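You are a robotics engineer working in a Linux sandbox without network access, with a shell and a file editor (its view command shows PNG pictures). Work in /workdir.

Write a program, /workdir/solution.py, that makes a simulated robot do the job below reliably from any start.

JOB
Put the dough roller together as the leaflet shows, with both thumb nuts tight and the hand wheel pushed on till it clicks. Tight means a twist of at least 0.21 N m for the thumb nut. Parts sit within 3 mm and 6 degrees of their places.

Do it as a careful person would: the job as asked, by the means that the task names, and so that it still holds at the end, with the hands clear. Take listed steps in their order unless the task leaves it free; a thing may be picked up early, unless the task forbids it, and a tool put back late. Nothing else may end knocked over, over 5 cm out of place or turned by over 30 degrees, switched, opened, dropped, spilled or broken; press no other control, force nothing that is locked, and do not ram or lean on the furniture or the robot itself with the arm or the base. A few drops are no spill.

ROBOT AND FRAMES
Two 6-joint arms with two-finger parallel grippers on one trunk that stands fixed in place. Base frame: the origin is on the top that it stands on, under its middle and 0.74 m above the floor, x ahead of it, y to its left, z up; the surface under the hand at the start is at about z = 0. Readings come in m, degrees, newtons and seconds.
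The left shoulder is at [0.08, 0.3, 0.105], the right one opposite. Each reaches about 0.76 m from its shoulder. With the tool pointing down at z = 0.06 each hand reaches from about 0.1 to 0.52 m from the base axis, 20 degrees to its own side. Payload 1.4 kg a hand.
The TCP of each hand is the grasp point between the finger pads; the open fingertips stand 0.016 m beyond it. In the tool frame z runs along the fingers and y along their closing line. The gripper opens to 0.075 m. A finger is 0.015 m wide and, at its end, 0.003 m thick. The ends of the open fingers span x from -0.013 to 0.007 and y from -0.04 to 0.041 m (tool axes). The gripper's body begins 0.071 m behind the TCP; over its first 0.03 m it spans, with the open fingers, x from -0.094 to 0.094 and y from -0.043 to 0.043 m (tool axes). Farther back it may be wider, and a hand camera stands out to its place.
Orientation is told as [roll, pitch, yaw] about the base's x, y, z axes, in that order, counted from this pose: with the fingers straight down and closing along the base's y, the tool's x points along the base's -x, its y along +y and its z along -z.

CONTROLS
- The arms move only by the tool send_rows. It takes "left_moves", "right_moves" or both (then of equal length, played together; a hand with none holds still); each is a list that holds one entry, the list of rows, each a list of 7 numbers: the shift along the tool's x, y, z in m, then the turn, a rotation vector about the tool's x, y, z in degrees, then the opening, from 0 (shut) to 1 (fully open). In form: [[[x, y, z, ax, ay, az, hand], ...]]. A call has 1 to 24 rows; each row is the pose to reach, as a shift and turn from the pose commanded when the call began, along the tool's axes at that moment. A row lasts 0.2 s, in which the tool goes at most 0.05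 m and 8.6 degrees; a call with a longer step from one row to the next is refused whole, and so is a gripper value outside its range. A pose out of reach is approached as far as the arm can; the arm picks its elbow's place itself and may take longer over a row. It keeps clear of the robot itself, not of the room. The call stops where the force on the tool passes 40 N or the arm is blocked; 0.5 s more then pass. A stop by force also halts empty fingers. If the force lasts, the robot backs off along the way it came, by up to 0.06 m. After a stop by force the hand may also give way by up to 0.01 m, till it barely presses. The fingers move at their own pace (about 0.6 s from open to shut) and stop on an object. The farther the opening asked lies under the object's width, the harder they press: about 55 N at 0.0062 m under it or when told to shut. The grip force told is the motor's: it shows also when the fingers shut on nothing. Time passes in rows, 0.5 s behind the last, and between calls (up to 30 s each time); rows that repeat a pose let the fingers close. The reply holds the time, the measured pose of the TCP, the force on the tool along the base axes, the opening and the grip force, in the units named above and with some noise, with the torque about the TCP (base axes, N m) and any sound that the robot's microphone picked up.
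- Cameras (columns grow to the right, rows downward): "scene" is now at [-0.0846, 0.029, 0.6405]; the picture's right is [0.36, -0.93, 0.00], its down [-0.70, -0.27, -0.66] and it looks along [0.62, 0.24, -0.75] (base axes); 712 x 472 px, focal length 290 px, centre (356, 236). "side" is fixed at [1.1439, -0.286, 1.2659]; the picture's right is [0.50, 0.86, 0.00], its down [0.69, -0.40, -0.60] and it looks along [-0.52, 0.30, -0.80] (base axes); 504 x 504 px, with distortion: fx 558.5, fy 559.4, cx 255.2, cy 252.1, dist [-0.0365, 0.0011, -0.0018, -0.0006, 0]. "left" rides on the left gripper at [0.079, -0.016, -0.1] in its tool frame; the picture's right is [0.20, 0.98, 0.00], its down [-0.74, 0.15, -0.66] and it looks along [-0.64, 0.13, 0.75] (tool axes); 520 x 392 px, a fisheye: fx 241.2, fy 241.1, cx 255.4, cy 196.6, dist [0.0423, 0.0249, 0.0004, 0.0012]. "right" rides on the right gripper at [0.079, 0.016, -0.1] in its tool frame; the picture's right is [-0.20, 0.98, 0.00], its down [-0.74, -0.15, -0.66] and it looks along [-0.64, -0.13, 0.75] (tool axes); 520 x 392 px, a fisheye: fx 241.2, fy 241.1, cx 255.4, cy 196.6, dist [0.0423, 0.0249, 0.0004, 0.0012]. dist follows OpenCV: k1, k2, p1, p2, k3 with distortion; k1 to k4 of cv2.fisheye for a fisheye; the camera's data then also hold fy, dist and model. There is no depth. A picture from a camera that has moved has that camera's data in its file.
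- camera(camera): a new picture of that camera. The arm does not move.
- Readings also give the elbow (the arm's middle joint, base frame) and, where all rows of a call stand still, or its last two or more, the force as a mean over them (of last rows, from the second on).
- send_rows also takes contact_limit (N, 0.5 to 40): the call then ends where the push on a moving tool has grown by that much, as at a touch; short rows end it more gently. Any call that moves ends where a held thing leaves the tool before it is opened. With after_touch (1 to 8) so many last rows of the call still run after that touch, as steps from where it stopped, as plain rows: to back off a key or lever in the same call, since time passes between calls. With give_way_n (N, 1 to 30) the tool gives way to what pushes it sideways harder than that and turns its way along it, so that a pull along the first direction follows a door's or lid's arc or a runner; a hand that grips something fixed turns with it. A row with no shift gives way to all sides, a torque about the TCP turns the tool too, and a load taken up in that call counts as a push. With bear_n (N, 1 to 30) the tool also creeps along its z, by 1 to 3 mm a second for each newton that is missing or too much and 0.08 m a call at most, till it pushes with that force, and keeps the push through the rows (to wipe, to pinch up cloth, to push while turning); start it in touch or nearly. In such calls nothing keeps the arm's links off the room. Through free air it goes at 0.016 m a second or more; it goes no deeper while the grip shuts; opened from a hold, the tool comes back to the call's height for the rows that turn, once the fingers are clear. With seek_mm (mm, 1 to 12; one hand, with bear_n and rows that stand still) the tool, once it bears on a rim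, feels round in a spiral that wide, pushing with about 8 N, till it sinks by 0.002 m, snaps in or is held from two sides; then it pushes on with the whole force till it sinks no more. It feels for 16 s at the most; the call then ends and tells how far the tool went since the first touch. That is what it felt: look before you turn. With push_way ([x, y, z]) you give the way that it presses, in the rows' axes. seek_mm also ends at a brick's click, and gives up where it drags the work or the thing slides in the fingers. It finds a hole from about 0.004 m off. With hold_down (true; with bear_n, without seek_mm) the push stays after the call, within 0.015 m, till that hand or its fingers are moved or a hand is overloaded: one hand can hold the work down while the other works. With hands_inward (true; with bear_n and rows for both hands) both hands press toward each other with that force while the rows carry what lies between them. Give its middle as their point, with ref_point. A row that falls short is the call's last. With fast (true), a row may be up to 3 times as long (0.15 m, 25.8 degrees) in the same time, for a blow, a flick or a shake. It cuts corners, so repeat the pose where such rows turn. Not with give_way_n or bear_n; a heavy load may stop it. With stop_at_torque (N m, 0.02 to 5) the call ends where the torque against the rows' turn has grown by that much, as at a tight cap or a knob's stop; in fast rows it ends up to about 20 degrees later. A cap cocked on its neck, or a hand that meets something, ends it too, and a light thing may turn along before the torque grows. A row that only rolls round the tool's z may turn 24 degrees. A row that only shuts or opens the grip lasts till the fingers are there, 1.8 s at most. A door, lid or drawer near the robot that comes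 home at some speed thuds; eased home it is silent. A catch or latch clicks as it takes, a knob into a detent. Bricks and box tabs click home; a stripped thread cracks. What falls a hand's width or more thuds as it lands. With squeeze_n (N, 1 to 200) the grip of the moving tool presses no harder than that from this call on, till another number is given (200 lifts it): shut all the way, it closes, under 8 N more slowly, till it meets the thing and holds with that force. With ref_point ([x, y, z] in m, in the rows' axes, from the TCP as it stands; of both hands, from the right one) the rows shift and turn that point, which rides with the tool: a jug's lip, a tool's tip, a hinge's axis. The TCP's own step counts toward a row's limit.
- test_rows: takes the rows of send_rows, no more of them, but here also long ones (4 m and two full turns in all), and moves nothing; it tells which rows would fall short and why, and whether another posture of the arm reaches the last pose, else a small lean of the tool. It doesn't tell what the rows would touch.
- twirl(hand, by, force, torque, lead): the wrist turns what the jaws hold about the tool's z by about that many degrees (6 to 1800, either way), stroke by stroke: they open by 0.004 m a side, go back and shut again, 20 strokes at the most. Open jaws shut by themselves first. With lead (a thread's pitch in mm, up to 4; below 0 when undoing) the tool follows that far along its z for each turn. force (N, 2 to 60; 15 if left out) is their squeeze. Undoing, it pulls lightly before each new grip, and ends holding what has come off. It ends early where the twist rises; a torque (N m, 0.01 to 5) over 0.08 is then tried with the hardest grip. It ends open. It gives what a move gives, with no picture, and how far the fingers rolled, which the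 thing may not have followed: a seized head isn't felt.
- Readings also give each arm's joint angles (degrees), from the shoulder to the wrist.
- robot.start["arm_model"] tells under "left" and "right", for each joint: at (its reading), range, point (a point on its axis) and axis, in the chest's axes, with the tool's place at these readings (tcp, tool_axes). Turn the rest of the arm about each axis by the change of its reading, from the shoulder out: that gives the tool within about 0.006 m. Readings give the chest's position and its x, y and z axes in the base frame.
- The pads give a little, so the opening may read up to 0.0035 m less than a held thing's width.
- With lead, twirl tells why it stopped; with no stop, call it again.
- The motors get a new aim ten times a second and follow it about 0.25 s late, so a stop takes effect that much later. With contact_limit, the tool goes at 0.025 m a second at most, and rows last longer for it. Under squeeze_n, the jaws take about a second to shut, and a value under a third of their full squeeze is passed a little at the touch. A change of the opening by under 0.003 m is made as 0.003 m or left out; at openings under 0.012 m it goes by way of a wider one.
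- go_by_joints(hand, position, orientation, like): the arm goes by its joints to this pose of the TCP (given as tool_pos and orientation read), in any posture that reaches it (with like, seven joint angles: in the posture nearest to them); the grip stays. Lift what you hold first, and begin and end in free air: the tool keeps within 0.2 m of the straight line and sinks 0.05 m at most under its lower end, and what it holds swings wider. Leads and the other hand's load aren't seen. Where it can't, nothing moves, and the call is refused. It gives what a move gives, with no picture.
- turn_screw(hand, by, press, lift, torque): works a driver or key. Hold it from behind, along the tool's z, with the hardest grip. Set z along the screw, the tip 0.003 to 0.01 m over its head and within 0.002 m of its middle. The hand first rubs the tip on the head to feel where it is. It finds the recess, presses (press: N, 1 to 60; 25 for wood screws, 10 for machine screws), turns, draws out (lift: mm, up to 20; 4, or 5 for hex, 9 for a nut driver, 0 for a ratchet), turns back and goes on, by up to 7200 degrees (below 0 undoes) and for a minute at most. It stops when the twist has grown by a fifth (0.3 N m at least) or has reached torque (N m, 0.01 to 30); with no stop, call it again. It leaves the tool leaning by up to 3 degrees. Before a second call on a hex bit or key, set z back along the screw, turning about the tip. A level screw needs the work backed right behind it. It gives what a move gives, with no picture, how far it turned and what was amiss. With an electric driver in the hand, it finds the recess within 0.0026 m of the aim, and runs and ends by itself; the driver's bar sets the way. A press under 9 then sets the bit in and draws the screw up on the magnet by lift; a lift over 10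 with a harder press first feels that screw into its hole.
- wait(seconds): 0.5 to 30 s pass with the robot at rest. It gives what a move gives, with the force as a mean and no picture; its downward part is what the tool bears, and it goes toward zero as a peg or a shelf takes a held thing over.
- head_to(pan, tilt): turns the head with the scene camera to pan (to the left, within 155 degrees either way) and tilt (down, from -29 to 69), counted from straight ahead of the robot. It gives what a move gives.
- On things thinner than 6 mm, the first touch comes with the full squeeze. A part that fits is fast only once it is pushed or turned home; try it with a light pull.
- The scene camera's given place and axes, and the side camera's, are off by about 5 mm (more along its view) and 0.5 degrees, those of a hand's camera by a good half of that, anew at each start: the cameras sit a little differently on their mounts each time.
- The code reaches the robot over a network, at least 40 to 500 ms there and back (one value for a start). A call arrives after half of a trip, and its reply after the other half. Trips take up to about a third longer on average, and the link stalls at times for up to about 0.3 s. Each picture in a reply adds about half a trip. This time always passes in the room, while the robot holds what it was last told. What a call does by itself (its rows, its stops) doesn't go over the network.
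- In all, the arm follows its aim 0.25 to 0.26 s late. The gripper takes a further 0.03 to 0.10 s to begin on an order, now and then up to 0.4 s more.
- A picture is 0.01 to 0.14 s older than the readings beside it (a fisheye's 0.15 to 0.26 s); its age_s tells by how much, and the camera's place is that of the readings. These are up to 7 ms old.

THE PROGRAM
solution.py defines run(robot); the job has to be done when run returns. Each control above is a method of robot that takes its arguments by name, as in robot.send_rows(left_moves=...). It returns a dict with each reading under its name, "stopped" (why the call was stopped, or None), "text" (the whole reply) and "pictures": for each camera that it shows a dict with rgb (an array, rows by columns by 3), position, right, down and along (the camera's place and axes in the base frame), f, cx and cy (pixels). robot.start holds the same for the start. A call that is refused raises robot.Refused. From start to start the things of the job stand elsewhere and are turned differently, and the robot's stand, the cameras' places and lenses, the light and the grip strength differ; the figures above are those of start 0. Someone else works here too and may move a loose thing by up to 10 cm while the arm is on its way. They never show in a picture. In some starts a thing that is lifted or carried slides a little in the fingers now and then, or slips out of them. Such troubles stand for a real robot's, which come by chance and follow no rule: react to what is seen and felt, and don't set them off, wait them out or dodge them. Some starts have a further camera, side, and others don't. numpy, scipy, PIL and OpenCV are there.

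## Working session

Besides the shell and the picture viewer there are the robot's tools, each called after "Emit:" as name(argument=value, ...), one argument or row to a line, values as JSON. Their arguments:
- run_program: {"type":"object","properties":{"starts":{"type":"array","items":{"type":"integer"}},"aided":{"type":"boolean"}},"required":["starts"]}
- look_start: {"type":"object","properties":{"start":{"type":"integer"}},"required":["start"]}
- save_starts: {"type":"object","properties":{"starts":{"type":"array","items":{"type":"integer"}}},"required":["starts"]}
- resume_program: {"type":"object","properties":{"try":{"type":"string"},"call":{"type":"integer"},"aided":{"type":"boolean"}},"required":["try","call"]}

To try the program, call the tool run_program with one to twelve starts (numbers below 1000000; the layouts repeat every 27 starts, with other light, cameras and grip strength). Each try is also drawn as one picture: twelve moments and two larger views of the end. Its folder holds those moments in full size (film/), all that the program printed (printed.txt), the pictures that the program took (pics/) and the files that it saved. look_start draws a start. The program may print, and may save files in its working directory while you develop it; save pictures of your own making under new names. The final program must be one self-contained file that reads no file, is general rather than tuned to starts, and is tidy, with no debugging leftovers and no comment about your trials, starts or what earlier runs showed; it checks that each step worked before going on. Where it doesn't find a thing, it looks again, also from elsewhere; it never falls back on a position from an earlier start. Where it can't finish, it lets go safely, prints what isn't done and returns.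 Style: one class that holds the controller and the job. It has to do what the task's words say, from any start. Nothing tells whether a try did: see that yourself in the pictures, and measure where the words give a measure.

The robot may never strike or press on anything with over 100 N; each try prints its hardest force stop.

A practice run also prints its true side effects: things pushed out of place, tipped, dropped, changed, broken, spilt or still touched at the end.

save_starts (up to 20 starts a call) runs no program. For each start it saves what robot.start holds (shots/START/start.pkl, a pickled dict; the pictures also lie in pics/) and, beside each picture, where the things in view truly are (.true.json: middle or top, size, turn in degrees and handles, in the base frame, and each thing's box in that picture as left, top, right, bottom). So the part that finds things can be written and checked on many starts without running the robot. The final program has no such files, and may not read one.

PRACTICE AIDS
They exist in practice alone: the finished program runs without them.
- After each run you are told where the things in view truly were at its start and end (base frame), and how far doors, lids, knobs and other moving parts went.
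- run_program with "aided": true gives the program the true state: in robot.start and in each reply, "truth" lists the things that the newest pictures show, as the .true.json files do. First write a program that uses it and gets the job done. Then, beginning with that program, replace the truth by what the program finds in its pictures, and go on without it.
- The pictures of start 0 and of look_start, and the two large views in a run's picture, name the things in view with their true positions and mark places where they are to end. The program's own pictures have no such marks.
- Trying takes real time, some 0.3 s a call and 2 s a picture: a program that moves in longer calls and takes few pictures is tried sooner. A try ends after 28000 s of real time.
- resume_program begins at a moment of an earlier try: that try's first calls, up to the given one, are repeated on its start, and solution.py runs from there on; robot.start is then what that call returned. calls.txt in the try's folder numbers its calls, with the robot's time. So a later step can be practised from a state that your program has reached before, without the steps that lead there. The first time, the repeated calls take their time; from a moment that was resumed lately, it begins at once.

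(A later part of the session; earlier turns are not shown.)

```bash
cd /workdir && wc -l src/* dev/*.py && cat src/a_geom.py src/b_shape.py
```

```text
   135 src/a_geom.py
   134 src/b_shape.py
    79 src/c_models.py
   289 src/d_vision.py
    99 src/e_hand.py
   279 src/f_control.py
   168 src/g_job.py
   303 src/h_work.py
    44 dev/arm0.py
    34 dev/ba.py
    76 dev/base.py
    16 dev/build.py
    15 dev/crop.py
     9 dev/crop2.py
    23 dev/e1.py
     8 dev/e2.py
    28 dev/e3.py
    24 dev/e4.py
    24 dev/fake.py
   209 dev/harness.py
     5 dev/jd.py
    27 dev/lib.py
    27 dev/mframe.py
    12 dev/mont.py
    62 dev/mparts.py
    27 dev/mscene.py
    12 dev/top.py
   203 dev/vis.py
  2371 total
"""Puts the dough roller together as its leaflet shows.

Every part is found by fitting its edge model to a picture. The hand's camera sees the held
part and the frame together, so a part is lined up by sight and then let down by feel.
Lengths are in metres and angles in radians, except in the models, which are in millimetres.
"""
from itertools import product
from types import SimpleNamespace as Record

import cv2
import numpy as np
from scipy.spatial.transform import Rotation

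rad, norm = np.radians, np.linalg.norm
X, Y, Z = AXES = np.eye(3)
DOWN = np.diag([-1.0, 1.0, -1.0])


# ---------------------------------------------------------------- poses

def unit(v):
    return v / (norm(v, axis=-1, keepdims=True) + 1e-12)


def rot(vector):
    return Rotation.from_rotvec(np.array(vector, float)).as_matrix()


def rotvec(R):
    return Rotation.from_matrix(np.array(R, float)).as_rotvec()


def pose(R=AXES, p=(0, 0, 0)):
    T = np.zeros(np.broadcast_shapes(np.shape(R)[:-2], np.shape(p)[:-1]) + (4, 4))
    T[..., :3, :3], T[..., :3, 3], T[..., 3, 3] = R, p, 1
    return T


def shift(p):
    return pose(AXES, p)


def planar(x, y, yaw, z=0.0):
    return pose(rot(np.multiply.outer(yaw, Z)), np.stack(np.broadcast_arrays(x, y, z), -1))


def inv(T):
    R = np.swapaxes(T[..., :3, :3], -1, -2)
    return pose(R, -(R @ T[..., :3, 3:])[..., 0])


def apply(T, P):
    return np.asarray(P) @ np.swapaxes(T[..., :3, :3], -1, -2) + (T[..., None, :3, 3] if T.ndim > 2 else T[:3, 3])


def twist(d):
    return pose(rot(d[3:]), d[:3])


def gap(A, B):
    """The shift and turn from pose A to pose B, along the outer axes."""
    return np.concatenate([B[..., :3, 3] - A[..., :3, 3],
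                           rotvec(B[..., :3, :3] @ np.swapaxes(A[..., :3, :3], -1, -2))], -1)


def between(A, B, count):
    d = np.outer(np.arange(1, count + 1) / count, gap(A, B))
    return pose(rot(d[:, 3:]) @ A[:3, :3], A[:3, 3] + d[:, :3])


def yaw_of(T):
    return np.arctan2(T[..., 1, 0] - T[..., 0, 1], T[..., 0, 0] + T[..., 1, 1])


def wrap(angle, period=2 * np.pi):
    return (angle + period / 2) % period - period / 2


# ---------------------------------------------------------------- the arm's kinematics
# Joints: heading, shoulder, elbow, wrist pitch, wrist yaw, roll. `side` is 1 on the left, -1 on the right.

UPPER, FORE, CRANK, WRIST = 0.264, np.hypot(0.245, 0.06), np.arctan2(0.06, 0.245), 0.074
SHOULDER = np.array([0.02, 0.105])
TOOL = np.array([0.044, 0.0, 0.1663])
LOW, HIGH = rad([-148, -88, 17, -88, -88, -118]), rad([148, 118, 175, 88, 88, 118])


def arm_base(side):
    return np.array([0.06, 0.3 * side, 0.0])


def forward(side, q):
    """The tool's pose, a point on each joint's axis, and these axes."""
    q = np.asarray(q, float)
    zero = 0 * q[..., 0]
    out = np.stack([np.cos(q[..., 0]), np.sin(q[..., 0]), zero], -1)
    across = np.cross(Z, out)
    pitch = np.cumsum(q[..., 1:4], -1)[..., None]
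    points = [arm_base(side) + 0 * out, arm_base(side) + SHOULDER[0] * out + SHOULDER[1] * Z]
    for length, angle in zip((UPPER, FORE, WRIST), np.moveaxis(pitch, -2, 0) - np.reshape([0, CRANK, 0], (3,) + (1,) * q.ndim)):
        link = np.sin(angle) * out + np.cos(angle) * Z
        points.append(points[-1] + length * link)
    hinge = np.cross(link, across)
    yaw, roll = q[..., 4:5], q[..., 5:6]
    z = np.cos(yaw) * link + np.sin(yaw) * across
    x = np.sin(roll) * np.cross(hinge, z) - np.cos(roll) * hinge
    R = np.stack([x, np.cross(z, x), z], -1)
    return (pose(R, points[-1] + R @ TOOL), np.stack(points + points[-1:], -2),
            np.stack([Z + 0 * out, across, across, across, hinge, z], -2))


def jacobian(side, q, point=None):
    T, points, axes = forward(side, q)
    return np.vstack([np.cross(axes, (T[:3, 3] if point is None else point) - points).T, axes.T])


def inverse(side, T):
    """Joint angles for tool poses; NaN beyond the arm's length."""
    x, z = T[..., :3, 0], T[..., :3, 2]
    w = T[..., :3, 3] - T[..., :3, :3] @ TOOL - arm_base(side)
    heading = np.arctan2(w[..., 1], w[..., 0])
    out = unit(w * [1, 1, 0])
    across = np.cross(Z, out)
    pitch = np.pi - np.arctan2((z * out).sum(-1), -z[..., 2])
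    hinge = -np.cos(pitch)[..., None] * out + np.sin(pitch)[..., None] * Z
    roll = np.arctan2((x * np.cross(hinge, z)).sum(-1), -(x * hinge).sum(-1))
    r = (w * out).sum(-1) - SHOULDER[0] - WRIST * np.sin(pitch)
    h = w[..., 2] - SHOULDER[1] - WRIST * np.cos(pitch)
    cos = (r * r + h * h - UPPER ** 2 - FORE ** 2) / (2 * UPPER * FORE)
    bend = np.arccos(np.where(np.abs(cos) <= 1, cos, np.nan))
    shoulder = np.arctan2(r, h) - np.arctan2(FORE * np.sin(bend), UPPER + FORE * np.cos(bend))
    return np.stack([heading, shoulder, bend + CRANK, wrap(pitch - shoulder - bend - CRANK),
                     np.arcsin(np.clip((z * across).sum(-1), -1, 1)), roll], -1)


# ---------------------------------------------------------------- solids and their edges

PLAIN, WHITE, RED, BLUE, BLACK, BRASS = range(6)


def box(x0, x1, y0, y1, z0, z1, tint=PLAIN, fillet=0.0, weight=1.0):
    a, b = np.array([x0, y0, z0]) / 1e3, np.array([x1, y1, z1]) / 1e3
    return Record(mid=(a + b) / 2, half=np.abs(b - a) / 2, axis=None, tint=tint, fillet=fillet / 1e3,
                  weight=weight, cut=False)


def rod(axis, u, v, radius, low, high, tint=PLAIN, weight=1.0, cut=False):
    """A cylinder along a coordinate axis; u and v are its other two coordinates."""
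    return Record(mid=np.insert([u / 1e3, v / 1e3], axis, (low + high) / 2e3),
                  half=np.insert([radius / 1e3] * 2, axis, abs(high - low) / 2e3),
                  axis=axis, tint=tint, fillet=0.0, weight=weight, cut=cut)


def clearance(solid, P):
    """Signed distance of points from a solid."""
    d = [np.abs(P[..., k] - solid.mid[k]) for k in range(3)]
    if solid.axis is None:
        d = np.array([a - half for a, half in zip(d, solid.half)])
    else:
        k, i, j = solid.axis, (solid.axis + 1) % 3, (solid.axis + 2) % 3
        d = np.array([d[k] - solid.half[k], np.hypot(d[i], d[j]) - solid.half[i]])
    return norm(np.maximum(d, 0), axis=0) + np.minimum(d.max(0), 0)


def distance(shape, P):
    d = np.min([clearance(s, P) for s in shape.solids], 0)
    for s in shape.cuts:
        d = np.maximum(d, -clearance(s, P))
    return d


def edge_samples(solid, step):
    """Rows of place, tangent, the two faces' normals, rounding radius, flank (of a rod) and weight."""
    mid, half, fillet, rows = solid.mid, solid.half, solid.fillet, []

    def spread(length):
        count = max(2, round(length / step))
        return (2 * np.arange(count)[:, None] + 1) / count - 1

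    def add(P, tangent, first, second, radius, flank):
        rows.append(np.hstack([np.broadcast_to(a, (len(P), np.shape(a)[-1]))
                               for a in (P, tangent, first, second, [radius, flank, solid.weight])]))

    for k in range(3) if solid.axis is None else [solid.axis]:
        e, u, v = np.roll(AXES, -k, 0)
        along = mid + spread(2 * half[k]) * (half[k] - fillet) * e
        for a in (-1, 1):
            if solid.axis is None:
                for b in (-1, 1):
                    add(along + (a * u + b * v) * (half - fillet), e, a * u, b * v, fillet, 0)
                continue
            radius = half @ u
            angle = np.pi * spread(max(2 * np.pi * radius, 10 * step))
            out = np.cos(angle) * u + np.sin(angle) * v
            add(mid + a * half * e + radius * out, np.cross(e, out), a * e, -out if solid.cut else out, 0, 0)
            if not solid.cut:
                add(along, e, u, v, radius, a)
    return np.vstack(rows)


def shape_of(parts, step=0.002):
    """A model: its solids, and points on the edges that remain when they are joined."""
    shape = Record(solids=[s for s in parts if not s.cut], cuts=[s for s in parts if s.cut], step=step, outlines={})
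    rows = np.vstack([edge_samples(s, step) for s in parts if s.weight])
    first, second, radius, flank = rows[:, 6:9], rows[:, 9:12], rows[:, 12:13], rows[:, 13]
    corner = rows[:, :3] + radius * (first + second)
    filled = [distance(shape, corner + 1.5e-4 * (a * first + b * second)) < 0 for a, b in product((-1, 1), repeat=2)]
    rows = rows[(flank != 0) | filled[0] & (np.sum(filled, 0) % 2 == 1)]
    shape.P, shape.tangent, shape.first, shape.second = (rows[:, k:k + 3] for k in (0, 3, 6, 9))
    shape.radius, shape.flank, shape.weight = rows[:, 12:].T
    shape.mid = np.array([s.mid for s in shape.solids])
    shape.half = np.array([s.half - 0.4 * s.fillet - 1e-4 for s in shape.solids])
    shape.round = np.array([(np.arange(3) != s.axis) & (s.axis is not None) for s in shape.solids])
    shape.tint = np.array([s.tint for s in shape.solids])
    low, high = (shape.mid - shape.half).min(0), (shape.mid + shape.half).max(0)
    shape.centre, shape.extent = (low + high) / 2, (high - low) / 2
    return shape


def ray_hits(shape, eye, rays):
    """How far along each ray (in its own length) it enters each solid; inf where it misses."""
    start, rays = eye - shape.mid, np.where(np.abs(rays) < 1e-9, 1e-9, rays)
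    near, far = -np.inf, np.inf
    for k in range(3):
        middle, width = -start[:, k] / rays[:, k:k + 1], shape.half[:, k] / np.abs(rays[:, k:k + 1])
        near, far = np.maximum(near, middle - width), np.minimum(far, middle + width)
    rods = shape.round.any(1)
    if rods.any():
        plane, start = shape.round[rods], start[rods]
        a, b = rays ** 2 @ plane.T, rays @ (start * plane).T
        square = b * b - a * ((start ** 2 * plane).sum(1) - (shape.half[rods] * plane).max(1) ** 2)
        root = np.sqrt(np.maximum(square, 0))
        near[:, rods] = np.where(square > 0, np.maximum(near[:, rods], (-b - root) / a), np.inf)
        far[:, rods] = np.minimum(far[:, rods], (root - b) / a)
    return np.where((near < far) & (far > 0), near, np.inf)


def seen_edges(shape, eye):
    """The edge points that the shape itself doesn't hide: index, place, outward direction."""
    sight = shape.P - eye
    faces = (shape.first * sight).sum(1) < 0, (shape.second * sight).sum(1) < 0
    out, ridge = unit(np.cross(shape.tangent, sight)), unit(shape.first + shape.second)
    out *= np.where(shape.flank != 0, shape.flank, np.sign((out * ridge).sum(1) + 1e-12))[:, None]
    rim = (faces[0] != faces[1]) | (shape.flank != 0)
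    square = sight - shape.tangent * (sight * shape.tangent).sum(1, keepdims=True)
    near = np.minimum(shape.radius / norm(square, axis=1), 1)[:, None]
    P = shape.P + shape.radius[:, None] * np.where(rim[:, None], np.sqrt(1 - near ** 2) * out - near * unit(square), ridge)
    index = np.flatnonzero(faces[0] | rim)
    rays = P[index] - eye
    index = index[ray_hits(shape, eye, rays).min(1) > 1 - 6e-4 / norm(rays, axis=1)]
    return index, P[index], out[index]


def outline(shape, eye, count=80):
    """Points where a coloured solid ends, seen from about there: place, outward direction, tint."""
    direction, level = np.round(4 * unit(eye - shape.centre)), round(2 * np.log2(norm(eye - shape.centre)))
    key = (*direction, level)
    if key not in shape.outlines:
        eye = shape.centre + unit(direction + 0.01) * 2 ** (level / 2)
        index, P, out = seen_edges(shape, eye)
        hits = [ray_hits(shape, eye, P + way * 0.002 * out - eye) for way in (-1, 1)]
        inner, outer = (np.where(np.isfinite(h.min(1)), shape.tint[h.argmin(1)], PLAIN) for h in hits)
        share = norm(np.cross(shape.tangent[index], unit(P - eye)), axis=1) * (inner != PLAIN) * (inner != outer)
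        share = share / np.sqrt(np.bincount(inner, share)[inner] + 1e-9)
        pick = np.searchsorted(np.cumsum(share), (np.arange(count) + 0.5) / count * share.sum())
        shape.outlines[key] = np.column_stack([P, out, inner])[pick] if len(P) else np.zeros((count, 7))
    return shape.outlines[key]
```

```bash
cd /workdir && cat src/c_models.py src/e_hand.py
```

```text
# ---------------------------------------------------------------- the things, in millimetres
# Each is modelled as it sits in the roller: x away from the robot, y along the rollers to the gears, z up.

CHEEK, STUD, PLATE_X, PLATE_Y = 116.0, 28.3, 68.0, 80.5
SLOT_FLOOR, POST_TOP, STUD_TOP, PIN_TOP, REST_TOP, REST_PIN_TOP = 47.7, 135.9, 159.2, 145.2, 75.6, 86.9
BRASS_HEIGHT, BLUE_HEIGHT, NUT_SEAT = 20.0, 48.0, 145.0


def frame_solids():
    solids = [box(-104, 104, -140, 140, 0, 4, WHITE)]
    for s in (-1, 1):
        solids += [box(-39.6, 39.6, s * 108.1, s * 123.9, 4, SLOT_FLOOR, RED, 0.9),
                   box(s * 34.6, s * 39.9, -108.1, 108.1, 4, 37.1, RED, 0.5),
                   rod(2, STUD, s * CHEEK, 3.9, POST_TOP, STUD_TOP), rod(2, -STUD, s * CHEEK, 3.6, POST_TOP, PIN_TOP, weight=0.3)]
        for r in (-1, 1):
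            solids += [box(r * 15.7, r * 39.6, s * 108.1, s * 123.9, SLOT_FLOOR, POST_TOP, RED, 0.9),
                       box(r * 48.4, r * 88.5, s * 72.8, s * 88.4, 4, REST_TOP, PLAIN, 0.6),
                       rod(2, r * PLATE_X, s * PLATE_Y, 3, REST_TOP, REST_PIN_TOP)]
    return solids


def block_solids(height, tint, grooves):
    return ([box(-14.4, 14.4, -8.8, 8.8, 0, height, tint, 0.3)]
            + [box(-20.4, 20.4, s * 8.8, s * 12.7, 0, height, tint, 0.3) for s in (-1, 1)]
            + [rod(1, 0, z, 6.5, -12.7, 12.7, cut=True) for z in grooves])


def roller_solids(stub):
    return [rod(1, 0, 0, 22.2, -90.1, 90.1, WHITE), rod(1, 0, 0, 13, -98.3, 98.3), rod(1, 0, 0, 5.9, -stub, 133.5),
            rod(1, 0, 0, 25.5, 133.5, 141.7, BLACK, 0.05)]


def bridge_solids():
    solids = [box(-11.2, 11.2, -104, 104, 5, 6, WHITE), box(-10.7, 10.7, -69.5, 69.5, 6, 19.9, BLACK, 0.7)]
    for s in (-1, 1):
        solids += [box(-40.4, 40.4, s * 104, s * 128.3, 5, 6, WHITE), box(-40.4, 40.4, s * 104, s * 128.3, 0, 4.5, weight=0)]
        solids += [rod(2, r * STUD, s * CHEEK, 4.4, 5, 6, cut=True) for r in (-1, 1)]
    return solids


SHAPES = {
    "frame": shape_of(frame_solids()),
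    "bearing": shape_of(block_solids(BRASS_HEIGHT, BRASS, [BRASS_HEIGHT]), 0.001),
    "cap": shape_of(block_solids(BRASS_HEIGHT, BRASS, [0]), 0.001),
    "block": shape_of(block_solids(BLUE_HEIGHT, BLUE, [0, BLUE_HEIGHT]), 0.001),
    "drive roller": shape_of(roller_solids(154.5) + [rod(1, 0, 0, 8.5, -136.5, -132.5)]),
    "upper roller": shape_of(roller_solids(134.5)),
    "bridge": shape_of(bridge_solids(), 0.0015),
    "nut": shape_of([rod(2, 0, 0, 15.7, 5.5, 16.8, BLACK, 0.4), rod(2, 0, 0, 10.3, 0, 5.5, weight=0.3),
                     rod(2, 0, 0, 4.6, 0, 16.8, cut=True)], 0.001),
    "plate": shape_of([box(-27.5, 27.5, -95.7, 95.7, 0, 10, WHITE, 0.3)]
                      + [rod(2, 0, s * PLATE_Y, 4.5, 0, 10, cut=True) for s in (-1, 1)], 0.0015),
    "wheel": shape_of([rod(1, 0, 0, 42, -8, 8, RED), rod(1, 0, 0, 16, -9, 9, RED), rod(1, 0, 0, 7.3, -9, 9, cut=True),
                       rod(1, 0, 33.5, 8, -37, -8, BLACK, 0.3)] + [rod(1, 0, 0, 33.9, s * 7, s * 8, cut=True) for s in (-1, 1)], 0.0015),
    "tin": shape_of([rod(2, 0, 0, 66, 0, 164, weight=0.5), rod(2, 0, 0, 67.5, 155, 164), rod(2, 0, 0, 66.4, 48, 108),
                     rod(2, 0, 0, 12, 164, 178)], 0.005),
    "leaflet": shape_of([box(0, 3, -212, 212, 0, 303, WHITE)], 0.006),
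}

# How each thing stands at the start, above its place on the table.
RESTS = {kind: np.eye(4) for kind in SHAPES} | {
    "drive roller": shift(0.033 * Z), "upper roller": shift(0.033 * Z), "wheel": shift(0.0505 * Z),
    "leaflet": pose(rot(rad(30) * Y))}

# The turn about the upright after which a thing looks the same, or within which it is sought.
PERIODS = {"nut": 0.1, "bearing": np.pi, "cap": np.pi, "block": np.pi, "plate": np.pi, "bridge": np.pi,
           "frame": np.pi, "leaflet": np.pi}

# The left hand's camera in the tool frame, and its fingers' outlines from their inner faces. The right is mirrored.
MOUNT = pose(Rotation.from_matrix([[0.20282, -0.73845, -0.64308], [0.97922, 0.15315, 0.13296],
                                   [0.0003, -0.65669, 0.75416]]).as_matrix(), [0.07905, -0.0161, -0.1001])
FINGERS = np.array([
    [[5.6, 24.3, -68.0], [7.1, 22.7, -49.3], [7.1, 7.1, -12.4], [7.3, 2.5, 12.9],
     [-4.0, 0.3, 15.3], [-19.7, 0.5, -2.1], [-45.7, 2.0, -33.2], [-80.0, 2.0, -68.0]],
    [[6.6, -25.0, -61.5], [6.8, -24.9, -54.4], [6.6, -7.4, -12.3], [7.1, -2.8, 11.7],
     [-3.0, 0.2, 14.4], [-20.8, -0.3, -2.9], [-51.7, -1.9, -46.6], [-80.0, -2.0, -68.0]]]) / 1e3
FULL_OPENING = 0.075


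# ---------------------------------------------------------------- the hand's bulk, and ways to hold things

def hand_balls(side, width):
    """Rows of place (tool frame) and radius that fill the hand."""
    rows = [(x, y, -85.5, 14.5) for x, y in product(np.linspace(-80, -7, 6), np.linspace(-29, 29, 5))]
    for t in np.linspace(0, 1, 9):
        rows += [(-89 + 91 * t, y, -76, 5) for y in (-38, 38)] + [(x, -38 + 76 * t, -76, 5) for x in (-89, 2)]
    rows += [(-44, 0, z, 30) for z in (-120, -145)] + [(89, -18 * side, -112, 20)] + [(x, 0, -135, 14) for x in (0, 30, 60)]
    for z, r in ((13.5, 2), (9, 2), (4.5, 2.2), (0, 2.4), (-6, 3), (-13, 3.8), (-22, 5.5), (-33, 8), (-46, 11), (-60, 12)):
        far = np.interp(-z, [-15.3, 2, 33, 58], [-6, -23, -58, -94])
        rows += [(x, s * (500 * width + r), z, r) for x in np.linspace(7 - r, far + r, 6) for s in (-1, 1)]
    return np.array(rows) / 1e3


def link_balls(points):
    """Balls along the arm's links, from the points on its joints' axes."""
    balls = []
    for first, radius, count in ((1, 0.045, 7), (2, 0.04, 8), (3, 0.04, 3)):
        share = np.linspace(0, 1, count)[:, None]
        P = points[..., first, None, :] * (1 - share) + points[..., first + 1, None, :] * share
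        balls.append(np.concatenate([P, 0 * P[..., :1] + radius], -1))
    return np.concatenate(balls, -2)


def room_for(P, radius, obstacles, enough=0.03):
    """The least distance of each set of balls from the obstacles, which are (shape, pose)."""
    radius, flat = np.broadcast_to(radius, P.shape[:-1]).ravel(), P.reshape(-1, 3).T.copy()
    room = np.full(len(radius), enough)
    for shape, T in obstacles:
        middle, half = apply(T, shape.centre), np.abs(T[:3, :3]) @ shape.extent + enough
        near = np.flatnonzero(flat[2] - radius < middle[2] + half[2])
        for k in (0, 1):
            near = near[np.abs(flat[k, near] - middle[k]) - radius[near] < half[k]]
        if len(near):
            room[near] = np.minimum(room[near], distance(shape, apply(inv(T), flat[:, near].T)) - radius[near])
    return room.reshape(P.shape[:-1]).min(-1)


TIP = np.array([0.001, 0, 0.012])


def holds(points, headings, leans, best_lean, tilts=(0,), tip=TIP):
    """Tool poses in a part's frame with the fingertips at these points (mm), and how awkward each is."""
    rows = np.array([(*p, h, lean, t) for p, h, lean, t in product(points, headings, leans, tilts)])
    R = Rotation.from_euler("ZXY", rows[:, [3, 5, 4]] * [1, 1, -1], degrees=True).as_matrix() @ DOWN
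    return pose(R, rows[:, :3] / 1e3 - R @ tip), ((rows[:, 4] - best_lean) / 50) ** 2 + (rows[:, 5] / 40) ** 2 + (rows[:, 1] / 45) ** 2


def turned(axis, degrees):
    return pose(rot(np.outer(rad(degrees), axis)))


def handling(grasps, width, entry, turns, fall=0.0, way=Z, mass=0.0, turn_cost=0.0, above=None, skews=(), tolerance=(0.6, 0.6, 2.5, 2, 2, 1.5)):
    """How a kind of part is held (`width`) and where it begins to engage (`entry`, along `way` from its seat).

    `turns` are the ways round in which it may go in, and `fall` is how far it may slide home by itself."""
    return Record(grasps=grasps[0], cost=grasps[1], width=width / 1e3, entry=entry / 1e3, turns=turns, fall=fall / 1e3,
                  way=way, mass=mass, skews=np.array(skews), gape=min(width / 1e3 + 0.025, FULL_OPENING), above=(above or entry + 28) / 1e3, tolerance=variance(*tolerance), turn_cost=turn_cost + np.zeros(len(turns)))


LEANS, HALF_TURN = range(-45, 51, 5), turned(Z, [0, 180])
NUT_RIM = (0, 0, 11)
LOWER_AXIS = SLOT_FLOOR + BRASS_HEIGHT
UPPER_AXIS = LOWER_AXIS + BLUE_HEIGHT
ROLLER = dict(grasps=holds([(0, 0, 0)], (-90, 90), LEANS, -15, range(-30, 31, 10), 0 * TIP), width=44, entry=9, mass=0.68,
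              turns=turned(Y, range(-40, 41, 10)), turn_cost=(np.arange(-40, 41, 10) / 35) ** 2, tolerance=(0.8, 0.8, 2.5, 0.7, 6, 0.5))
HANDLING = {
    "bearing": handling(holds([(0, 0, 11)], (0, 180), LEANS, 10), 25.4, POST_TOP - SLOT_FLOOR, HALF_TURN, 45, mass=0.08, skews=(15, 30)),
    "block": handling(holds([(0, 0, 30)], (0, 180), LEANS, 10), 25.4, POST_TOP - LOWER_AXIS, HALF_TURN, 20, mass=0.04, skews=(15, 30)),
    "cap": handling(holds([(0, 0, 16)], (0, 180), LEANS, 10), 25.4, POST_TOP - UPPER_AXIS, HALF_TURN, 21, mass=0.08, skews=(15, 30)),
    "drive roller": handling(above=POST_TOP - LOWER_AXIS + 20, **ROLLER),
    "upper roller": handling(above=POST_TOP - UPPER_AXIS + 25, **ROLLER),
    "bridge": handling(holds([(0, y, 11) for y in (0, 25, -25, 55, -55)], (-90, 90), LEANS, -15), 22, STUD_TOP - POST_TOP,
                       (turned(Y, [0, -4, -8, -12])[:, None] @ HALF_TURN).reshape(-1, 4, 4), 8,
                       mass=0.2, skews=(15, 30), turn_cost=np.repeat([0, 0.6, 1.2, 2.0], 2), tolerance=(0.4, 0.4, 2, 0.7, 2, 0.2)),
    "nut": handling(holds([NUT_RIM], range(0, 360, 20), range(0, 51, 5), 20), 31, STUD_TOP - NUT_SEAT,
                    turned(Z, range(0, 360, 20))),
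    "plate": handling(holds([(0, y, 7) for y in (0, 20, -20, 45, -45, 75, -75)], (-90, 90), LEANS, -15), 55,
                      REST_PIN_TOP - REST_TOP, HALF_TURN, 6, above=29, skews=(8, 15)),
    "wheel": handling(holds([(-29, 0, 5)], (0,), range(10, 61, 5), 25), 16, 18, turned(Y, range(-30, 31, 10)), way=-Y),
}

# Look-alikes are sought together, and large things first.
ROLLERS = ("drive roller", "upper roller")
FAMILIES = [ROLLERS, ("wheel",), ("plate",), ("bridge",), ("block",), ("bearing", "cap"), ("nut",)]

# The leaflet's steps: a kind of part, and its seats in the frame.
STEPS = [(kind, [shift(np.array(seat) / 1e3) for seat in seats]) for kind, seats in (
    ("bearing", [(0, s * CHEEK, SLOT_FLOOR) for s in (1, -1)]),
    ("drive roller", [(0, 0, LOWER_AXIS)]),
    ("block", [(0, s * CHEEK, LOWER_AXIS) for s in (1, -1)]),
    ("upper roller", [(0, 0, UPPER_AXIS)]),
    ("cap", [(0, s * CHEEK, UPPER_AXIS) for s in (1, -1)]),
    ("bridge", [(0, 0, POST_TOP)]),
    ("nut", [(STUD, s * CHEEK, NUT_SEAT) for s in (1, -1)]),
    ("plate", [(s * PLATE_X, 0, REST_TOP) for s in (1, -1)]),
    ("wheel", [(0, -147, LOWER_AXIS)]))]
```

```bash
cd /workdir && cat src/f_control.py
```

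```text
# ---------------------------------------------------------------- the controller and the job

PLAY = rad([0.5, 1.1, 1.0, 1.2, 1.1, 0.8])          # how far a joint's aim must lead before friction lets it go
SCATTER = rad([0.15, 0.2, 0.3, 0.15, 0.1, 0.1])     # how exactly a joint then stops
STIFFNESS = np.array([80.0, 80, 80, 10, 10, 10])    # N m per radian
UNMODELLED = np.diag(np.r_[rad([0.2] * 6), 0, 0] ** 2)
LIFT = np.array([0.0, -1, 0, 0, 0, 0])
TOUCH, MARGIN = 0.0015, 0.025


class Trouble(Exception):
    """Something that the job can't get past."""


class Assembler:
    def __init__(self, robot):
        self.robot = robot
        self.arms = [Record(name=name, side=side, held=None, opening=FULL_OPENING, lead=np.array([-PLAY, PLAY]),
                            error=np.zeros(8), doubt=np.diag(np.r_[rad([1.5, 1.2, 1.2, 3.5, 2, 2]), 0.006, 0.006] ** 2))
                     for name, side in (("left", 1), ("right", -1))]
        self.things, self.fitted, self.fixtures, self.mistaken = [], [], [], []
        self.frame, self.snapped = None, False
        self.take(robot.start)

    # ------------------------------------------------------------ where the arms are
    # A posture holds the joints as the motors read them. `error` is what the cameras show them to be off by.

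    def take(self, reply):
        self.reply = reply
        self.snapped |= "snap" in reply.get("text", "")
        for arm in self.arms:
            R = Rotation.from_euler("xyz", reply[arm.name + "_orientation"], degrees=True).as_matrix() @ DOWN
            arm.q, arm.width = inverse(arm.side, pose(R, reply[arm.name + "_tool_pos"])), reply[arm.name + "_width"]
            if np.isnan(arm.q).any():
                angles = np.delete(reply[arm.name + "_joint angles"], 2) - 90 * np.eye(6)[4]
                arm.q = rad(angles) * [-arm.side, 1, 1, 1, arm.side, -arm.side]

    def tool(self, arm, q=None):
        return shift([*arm.error[6:], 0]) @ forward(arm.side, (arm.q if q is None else q) + arm.error[:6])[0]

    def posture(self, arm, T):
        return inverse(arm.side, shift([*-arm.error[6:], 0]) @ T) - arm.error[:6]

    def motion(self, arm, point, q=None):
        """How each joint moves and turns a point that rides with the tool."""
        return jacobian(arm.side, (arm.q if q is None else q) + arm.error[:6], point - [*arm.error[6:], 0])

    def balls(self, arm, q, width):
        T, points, _ = forward(arm.side, q + arm.error[:6])
        hand = hand_balls(arm.side, width)
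        P = apply(T, hand[:, :3])
        hand = np.concatenate([P, np.broadcast_to(hand[:, 3:], P.shape[:-1] + (1,))], -1)
        return np.concatenate([hand, link_balls(points)], -2) + [*arm.error[6:], 0, 0]

    def obstacles(self, without=None):
        return self.fixtures + [(SHAPES[t.kind], t.pose) for t in self.things + self.fitted
                                if t is not without and not any(t is arm.held for arm in self.arms)]

    def room(self, arm, q, width, without=None, floor=-0.006):
        """For each posture, how far the arm and what it holds stay from everything else."""
        balls = self.balls(arm, q, width)
        if arm.held and arm.held is not without:
            P = SHAPES[arm.held.kind].P
            P = apply(self.tool(arm, q) @ arm.held.grip, P[::len(P) // 250 + 1])
            balls = np.concatenate([balls, np.concatenate([P, 0 * P[..., :1]], -1)], -2)
        height = (balls[..., 2] - balls[..., 3]).min(-1) - floor
        return np.minimum(height, room_for(balls[..., :3], balls[..., 3], self.obstacles(without)))

    # ------------------------------------------------------------ moving

    def bend(self, arm, q, force, point):
        """How far the aim must lie beyond a posture for this force at a point."""
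        return np.asarray(force) @ self.motion(arm, point, q)[:3] / STIFFNESS

    def sag(self, arm, q):
        if not arm.held:
            return 0 * q
        return self.bend(arm, q, 9.8 * HANDLING[arm.held.kind].mass * Z, (self.tool(arm, q) @ arm.held.grip)[:3, 3])

    def rest(self, arm, q):
        """The aim at which no joint wants to leave a posture."""
        return q + arm.lead.mean(0) + self.sag(arm, q)

    def anchor(self, arm):
        """Sets the aim anew where the arm stands, since rows count from the aim."""
        arm.aim = np.clip(self.rest(arm, arm.q), LOW + 0.01, HIGH - 0.01)
        T = forward(arm.side, arm.aim)[0]
        self.take(self.robot.go_by_joints(
            hand=arm.name, position=T[:3, 3].tolist(), like=list(self.reply[arm.name + "_joint angles"]),
            orientation=Rotation.from_matrix(T[:3, :3] @ DOWN).as_euler("xyz", degrees=True).tolist()))

    def play(self, arm, aims, pace=1.0, **options):
        """Leads the arm's aim through these joint angles. False if something stopped it."""
        rows = [arm.aim]
        for aim in np.clip(aims, LOW + 0.002, HIGH - 0.002):
            T = forward(arm.side, np.linspace(rows[-1], aim, 9))[0]
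            steps = gap(T[:-1], T[1:])
            count = 8 * max(norm(steps[:, :3], axis=1).max() / 0.047, norm(steps[:, 3:], axis=1).max() / rad(8.2),
                            np.abs(aim - rows[-1]).max() / rad(80)) / pace
            rows += list(np.linspace(rows[-1], aim, int(count) + 2)[1:])
        for first in range(1, len(rows), 24):
            part = np.array(rows[first - 1:first + 24])
            T = forward(arm.side, part)[0]
            steps = gap(np.eye(4), inv(T[0]) @ T[1:])
            moves = np.column_stack([steps[:, :3], np.degrees(steps[:, 3:]), [arm.opening / FULL_OPENING] * len(steps)])
            self.take(self.robot.send_rows(**{arm.name + "_moves": [moves.tolist()]}, **options))
            arm.aim = part[-1]
            if self.reply["stopped"] or "out of reach" in self.reply["text"]:
                self.anchor(arm)
                return False
        return True

    def follow(self, arm, path, pace=1.0, pause=0, relax=True, free=True):
        """Goes through postures, leading each joint by its play, and relaxes at the end."""
        aims, last, way = [], arm.q, np.zeros(6)
        for q in path:
            before, way = way, np.where(np.abs(q - last) > rad(0.03), np.sign(q - last), 0)
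            lead = arm.lead.mean(0) + way * (arm.lead[1] - arm.lead[0]) / 2
            if (way != before).any() and (pause or not aims):
                aims.append(last + lead + self.sag(arm, last))
            aims += [q + lead + self.sag(arm, q)] * (1 + pause)
            last, run = q, np.abs(q - last)
        aims += [aims[-1]] * (3 - pause) + [self.rest(arm, last)] * relax
        arrived = self.play(arm, aims, pace)
        if arrived and free:
            miss = np.clip(last - arm.q, -0.025, 0.025) * (run > rad(0.6)) * (0.2 if run.max() < rad(25) else 0.07)
            arm.lead = np.clip(arm.lead + miss * [1 + (way < 0), 1 + (way > 0)], [-2.2 * PLAY, 0.3 * PLAY], [-0.3 * PLAY, 2.2 * PLAY])
        return arrived

    def glide(self, arm, T, pace=0.5, **options):
        """Takes the tool straight to a pose."""
        start = self.tool(arm)
        path = self.posture(arm, between(start, T, int(norm(T[:3, 3] - start[:3, 3]) / 0.02) + 1))
        if np.isnan(path[-1]).any():
            return False
        return self.follow(arm, path[~np.isnan(path).any(1)], pace, **options)

    def trim(self, arm, T, point, tolerance, tries=3):
        """Brings the tool to a pose with as few joints as will do. `point` (tool frame) is what has to be right.

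        Friction allows no small steps, so a joint takes a run-up for them. True if the tool had to be moved."""
        scale = 1 / np.sqrt(np.diag(tolerance))
        for done in range(tries):
            here = self.tool(arm) @ shift(point)
            miss = gap(here, T @ shift(point)) * scale
            J, options = self.motion(arm, here[:3, 3]) * scale[:, None], []
            for used in np.array(list(product((False, True), repeat=6))):
                change = np.zeros(6)
                change[used] = np.linalg.solve(J[:, used].T @ J[:, used] + 400 * np.eye(used.sum()), J[:, used].T @ miss)
                change = np.clip(arm.q + change, LOW + 0.02, HIGH - 0.02) * used - arm.q * used
                options.append((norm(miss - J @ change) ** 2 + norm(J * SCATTER * used) ** 2 + 0.5 * used.any(), change))
            change = min(options, key=lambda option: option[0])[1]
            if np.abs(miss).max() < 1 or not change.any():
                return done > 0
            run_up = -np.sign(change) * rad(0.8) * (np.abs(change) < rad(0.7))
            self.follow(arm, [arm.q + run_up] * int(run_up.any()) + [arm.q + change], pause=1)
        return True

    def route(self, arm, goal):
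        """Postures that lead to the goal clear of everything: straight, over the top, or by a detour."""
        start, random = arm.q, np.random.default_rng(0)
        ends = self.room(arm, np.array([start, goal]), arm.opening, floor=0.04)

        def shortfall(path):
            q = np.vstack([np.linspace(a, b, int(np.abs(b - a).max() / 0.025) + 2) for a, b in zip([start] + path, path)])
            P = self.tool(arm, q)[:, :3, 3]
            gone = np.r_[0, np.cumsum(norm(np.diff(P, axis=0), axis=1))]
            need = np.minimum(MARGIN, np.minimum(ends[0] + 0.15 * gone, ends[1] + 0.15 * (gone[-1] - gone)) - 0.002)
            return (need - self.room(arm, q, arm.opening, floor=0.04)).max()

        def routes():
            yield [goal]
            for a, b in sorted(product(range(5), repeat=2), key=sum)[1:]:
                yield [start + rad(10) * a * LIFT] * (a > 0) + [goal + rad(10) * b * LIFT] * (b > 0) + [goal]
            for _ in range(150):
                via = [q + random.uniform(5, 35) * rad(LIFT + random.normal(size=6) * [0.3, 0, 0.5, 0.7, 0.5, 0.7]) for q in (start, goal)]
                yield [np.clip(q, LOW + 0.05, HIGH - 0.05) for q in via] + [goal]

        best = (np.inf, None)
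        for count, path in enumerate(routes()):
            best = min(best, (shortfall(path), path), key=lambda option: option[0])
            if best[0] <= (0.003 if count > 24 else 0):
                break
        return best[1]

    def travel(self, arm, goal):
        """Goes to a posture, with the other arm out of the way."""
        other = self.arms[arm is self.arms[0]]
        if other.q[0] * other.side < 1.2 or self.tool(other)[2, 3] < 0.18:
            self.follow(other, self.route(other, self.parked(other)), pause=1)
        if np.abs(arm.q - goal).max() > 0.04:
            self.follow(arm, self.route(arm, goal), pause=1)

    def parked(self, arm, heading=75):
        return rad([heading * arm.side, -15, 95, 82, 0, 0])

    def set_fingers(self, arm, opening):
        arm.opening = min(opening, FULL_OPENING)
        self.play(arm, [arm.aim] * 2)

    def relax(self, arm):
        self.play(arm, [self.rest(arm, arm.q)])

    def rise(self, arm, height, way=Z):
        """Moves the tool straight up, or as nearly so as the joints allow."""
        if not self.glide(arm, shift(height * way) @ self.tool(arm)) or self.reply["stopped"]:
            self.follow(arm, [arm.q + LIFT * height / 0.4], 0.5)

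    # ------------------------------------------------------------ looking

    def look(self, arm):
        return self.hand_view(arm, self.robot.camera(camera=arm.name)["pictures"][arm.name])

    def hand_view(self, arm, picture):
        view = view_of(picture)
        hide_hand(view, arm.side, arm.width, arm.mount)
        view.pose, view.tints = self.tool(arm) @ arm.mount, tints_of(view)
        return view

    def look_round(self, pan, tilt):
        self.take(self.robot.head_to(pan=pan, tilt=tilt))
        return self.robot.camera(camera="scene")["pictures"]["scene"]

    def scene_view(self, picture):
        view = view_of(picture)
        for arm in self.arms:
            hide_balls(view, self.balls(arm, arm.q, arm.width))
        view.tints = tints_of(view)
        return view

    def screens(self, arm, view, without):
        """What may hide a thing in this view, in the camera's frame."""
        eye = inv(view.pose)
        screens = [(shape, eye @ T) for shape, T in self.obstacles() if T is not without and shape is not SHAPES["leaflet"]]
        return screens + ([(SHAPES[arm.held.kind], inv(arm.mount) @ arm.held.grip)] if arm and arm.held else [])

    def sight(self, arm, view, shape, T, doubt):
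        """Fits a thing that stands at about T, and learns from it how far the arm's readings are off."""
        H = -np.kron(np.eye(2), T[:3, :3].T) @ np.column_stack([self.motion(arm, T[:3, 3]), np.eye(6)[:, :2]])
        spread = H @ (arm.doubt + UNMODELLED) @ H.T + doubt
        expected, others = inv(view.pose) @ T, self.screens(arm, view, T)
        found = fit(view, shape, expected, spread, others)
        if found.quality < 0.85:
            found = max(found, fit(view, shape, climb(view, shape, expected[None], 2 * spread)[0], spread, others, expected),
                        key=lambda f: f.quality)
        d = gap(np.eye(4), inv(expected) @ found.pose)
        found.surprise = d @ np.linalg.solve(spread, d)
        if found.quality < 0.55 or found.support < 25 or found.surprise > 40:
            return None
        gain = arm.doubt @ H.T @ np.linalg.inv(spread)
        arm.error = arm.error + gain @ d
        arm.doubt = arm.doubt - gain @ (spread - np.linalg.inv(found.information + np.linalg.inv(spread))) @ gain.T + 0.02 * UNMODELLED
        view.pose = self.tool(arm) @ arm.mount
        return view.pose @ found.pose

    def sight_frame(self, arm, view):
        seen = self.sight(arm, view, SHAPES["frame"], self.frame, variance(0.5, 0.5, 0.3, 0.05, 0.05, 0.1))
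        if seen is not None:
            arm.frame = seen
        return seen is not None

    def sight_held(self, arm, view):
        """Finds how the held part sits in the fingers."""
        thing, eye = arm.held, inv(arm.mount)
        shape, expected = SHAPES[thing.kind], eye @ thing.grip
        close = Record(**vars(view) | {"free": view.whole, "sees": lambda P: past_fingers(apply(arm.mount, P), arm.mount[:3, 3], arm.width)})
        others = [(other, inv(view.pose) @ T) for other, T in self.obstacles()]
        back = inv(thing.grip)
        carry = np.kron(np.eye(2), back[:3, :3])
        carry[:3, 3:] = np.cross(back[:3, 3], back[:3, :3].T).T
        spread = carry @ variance(2, 1, 2, 1.5, 4, 1.5) @ carry.T
        found = fit(close, shape, expected, spread, others)
        if found.quality < 0.8:
            found = max(found, fit(close, shape, expected, spread, others, wide=True),
                        fit(close, shape, climb(view, shape, expected[None], 6 * spread)[0], spread, others), key=lambda f: f.quality)
        if found.quality > 0.55:
            thing.grip = arm.mount @ found.pose
        return found.quality > 0.55
```

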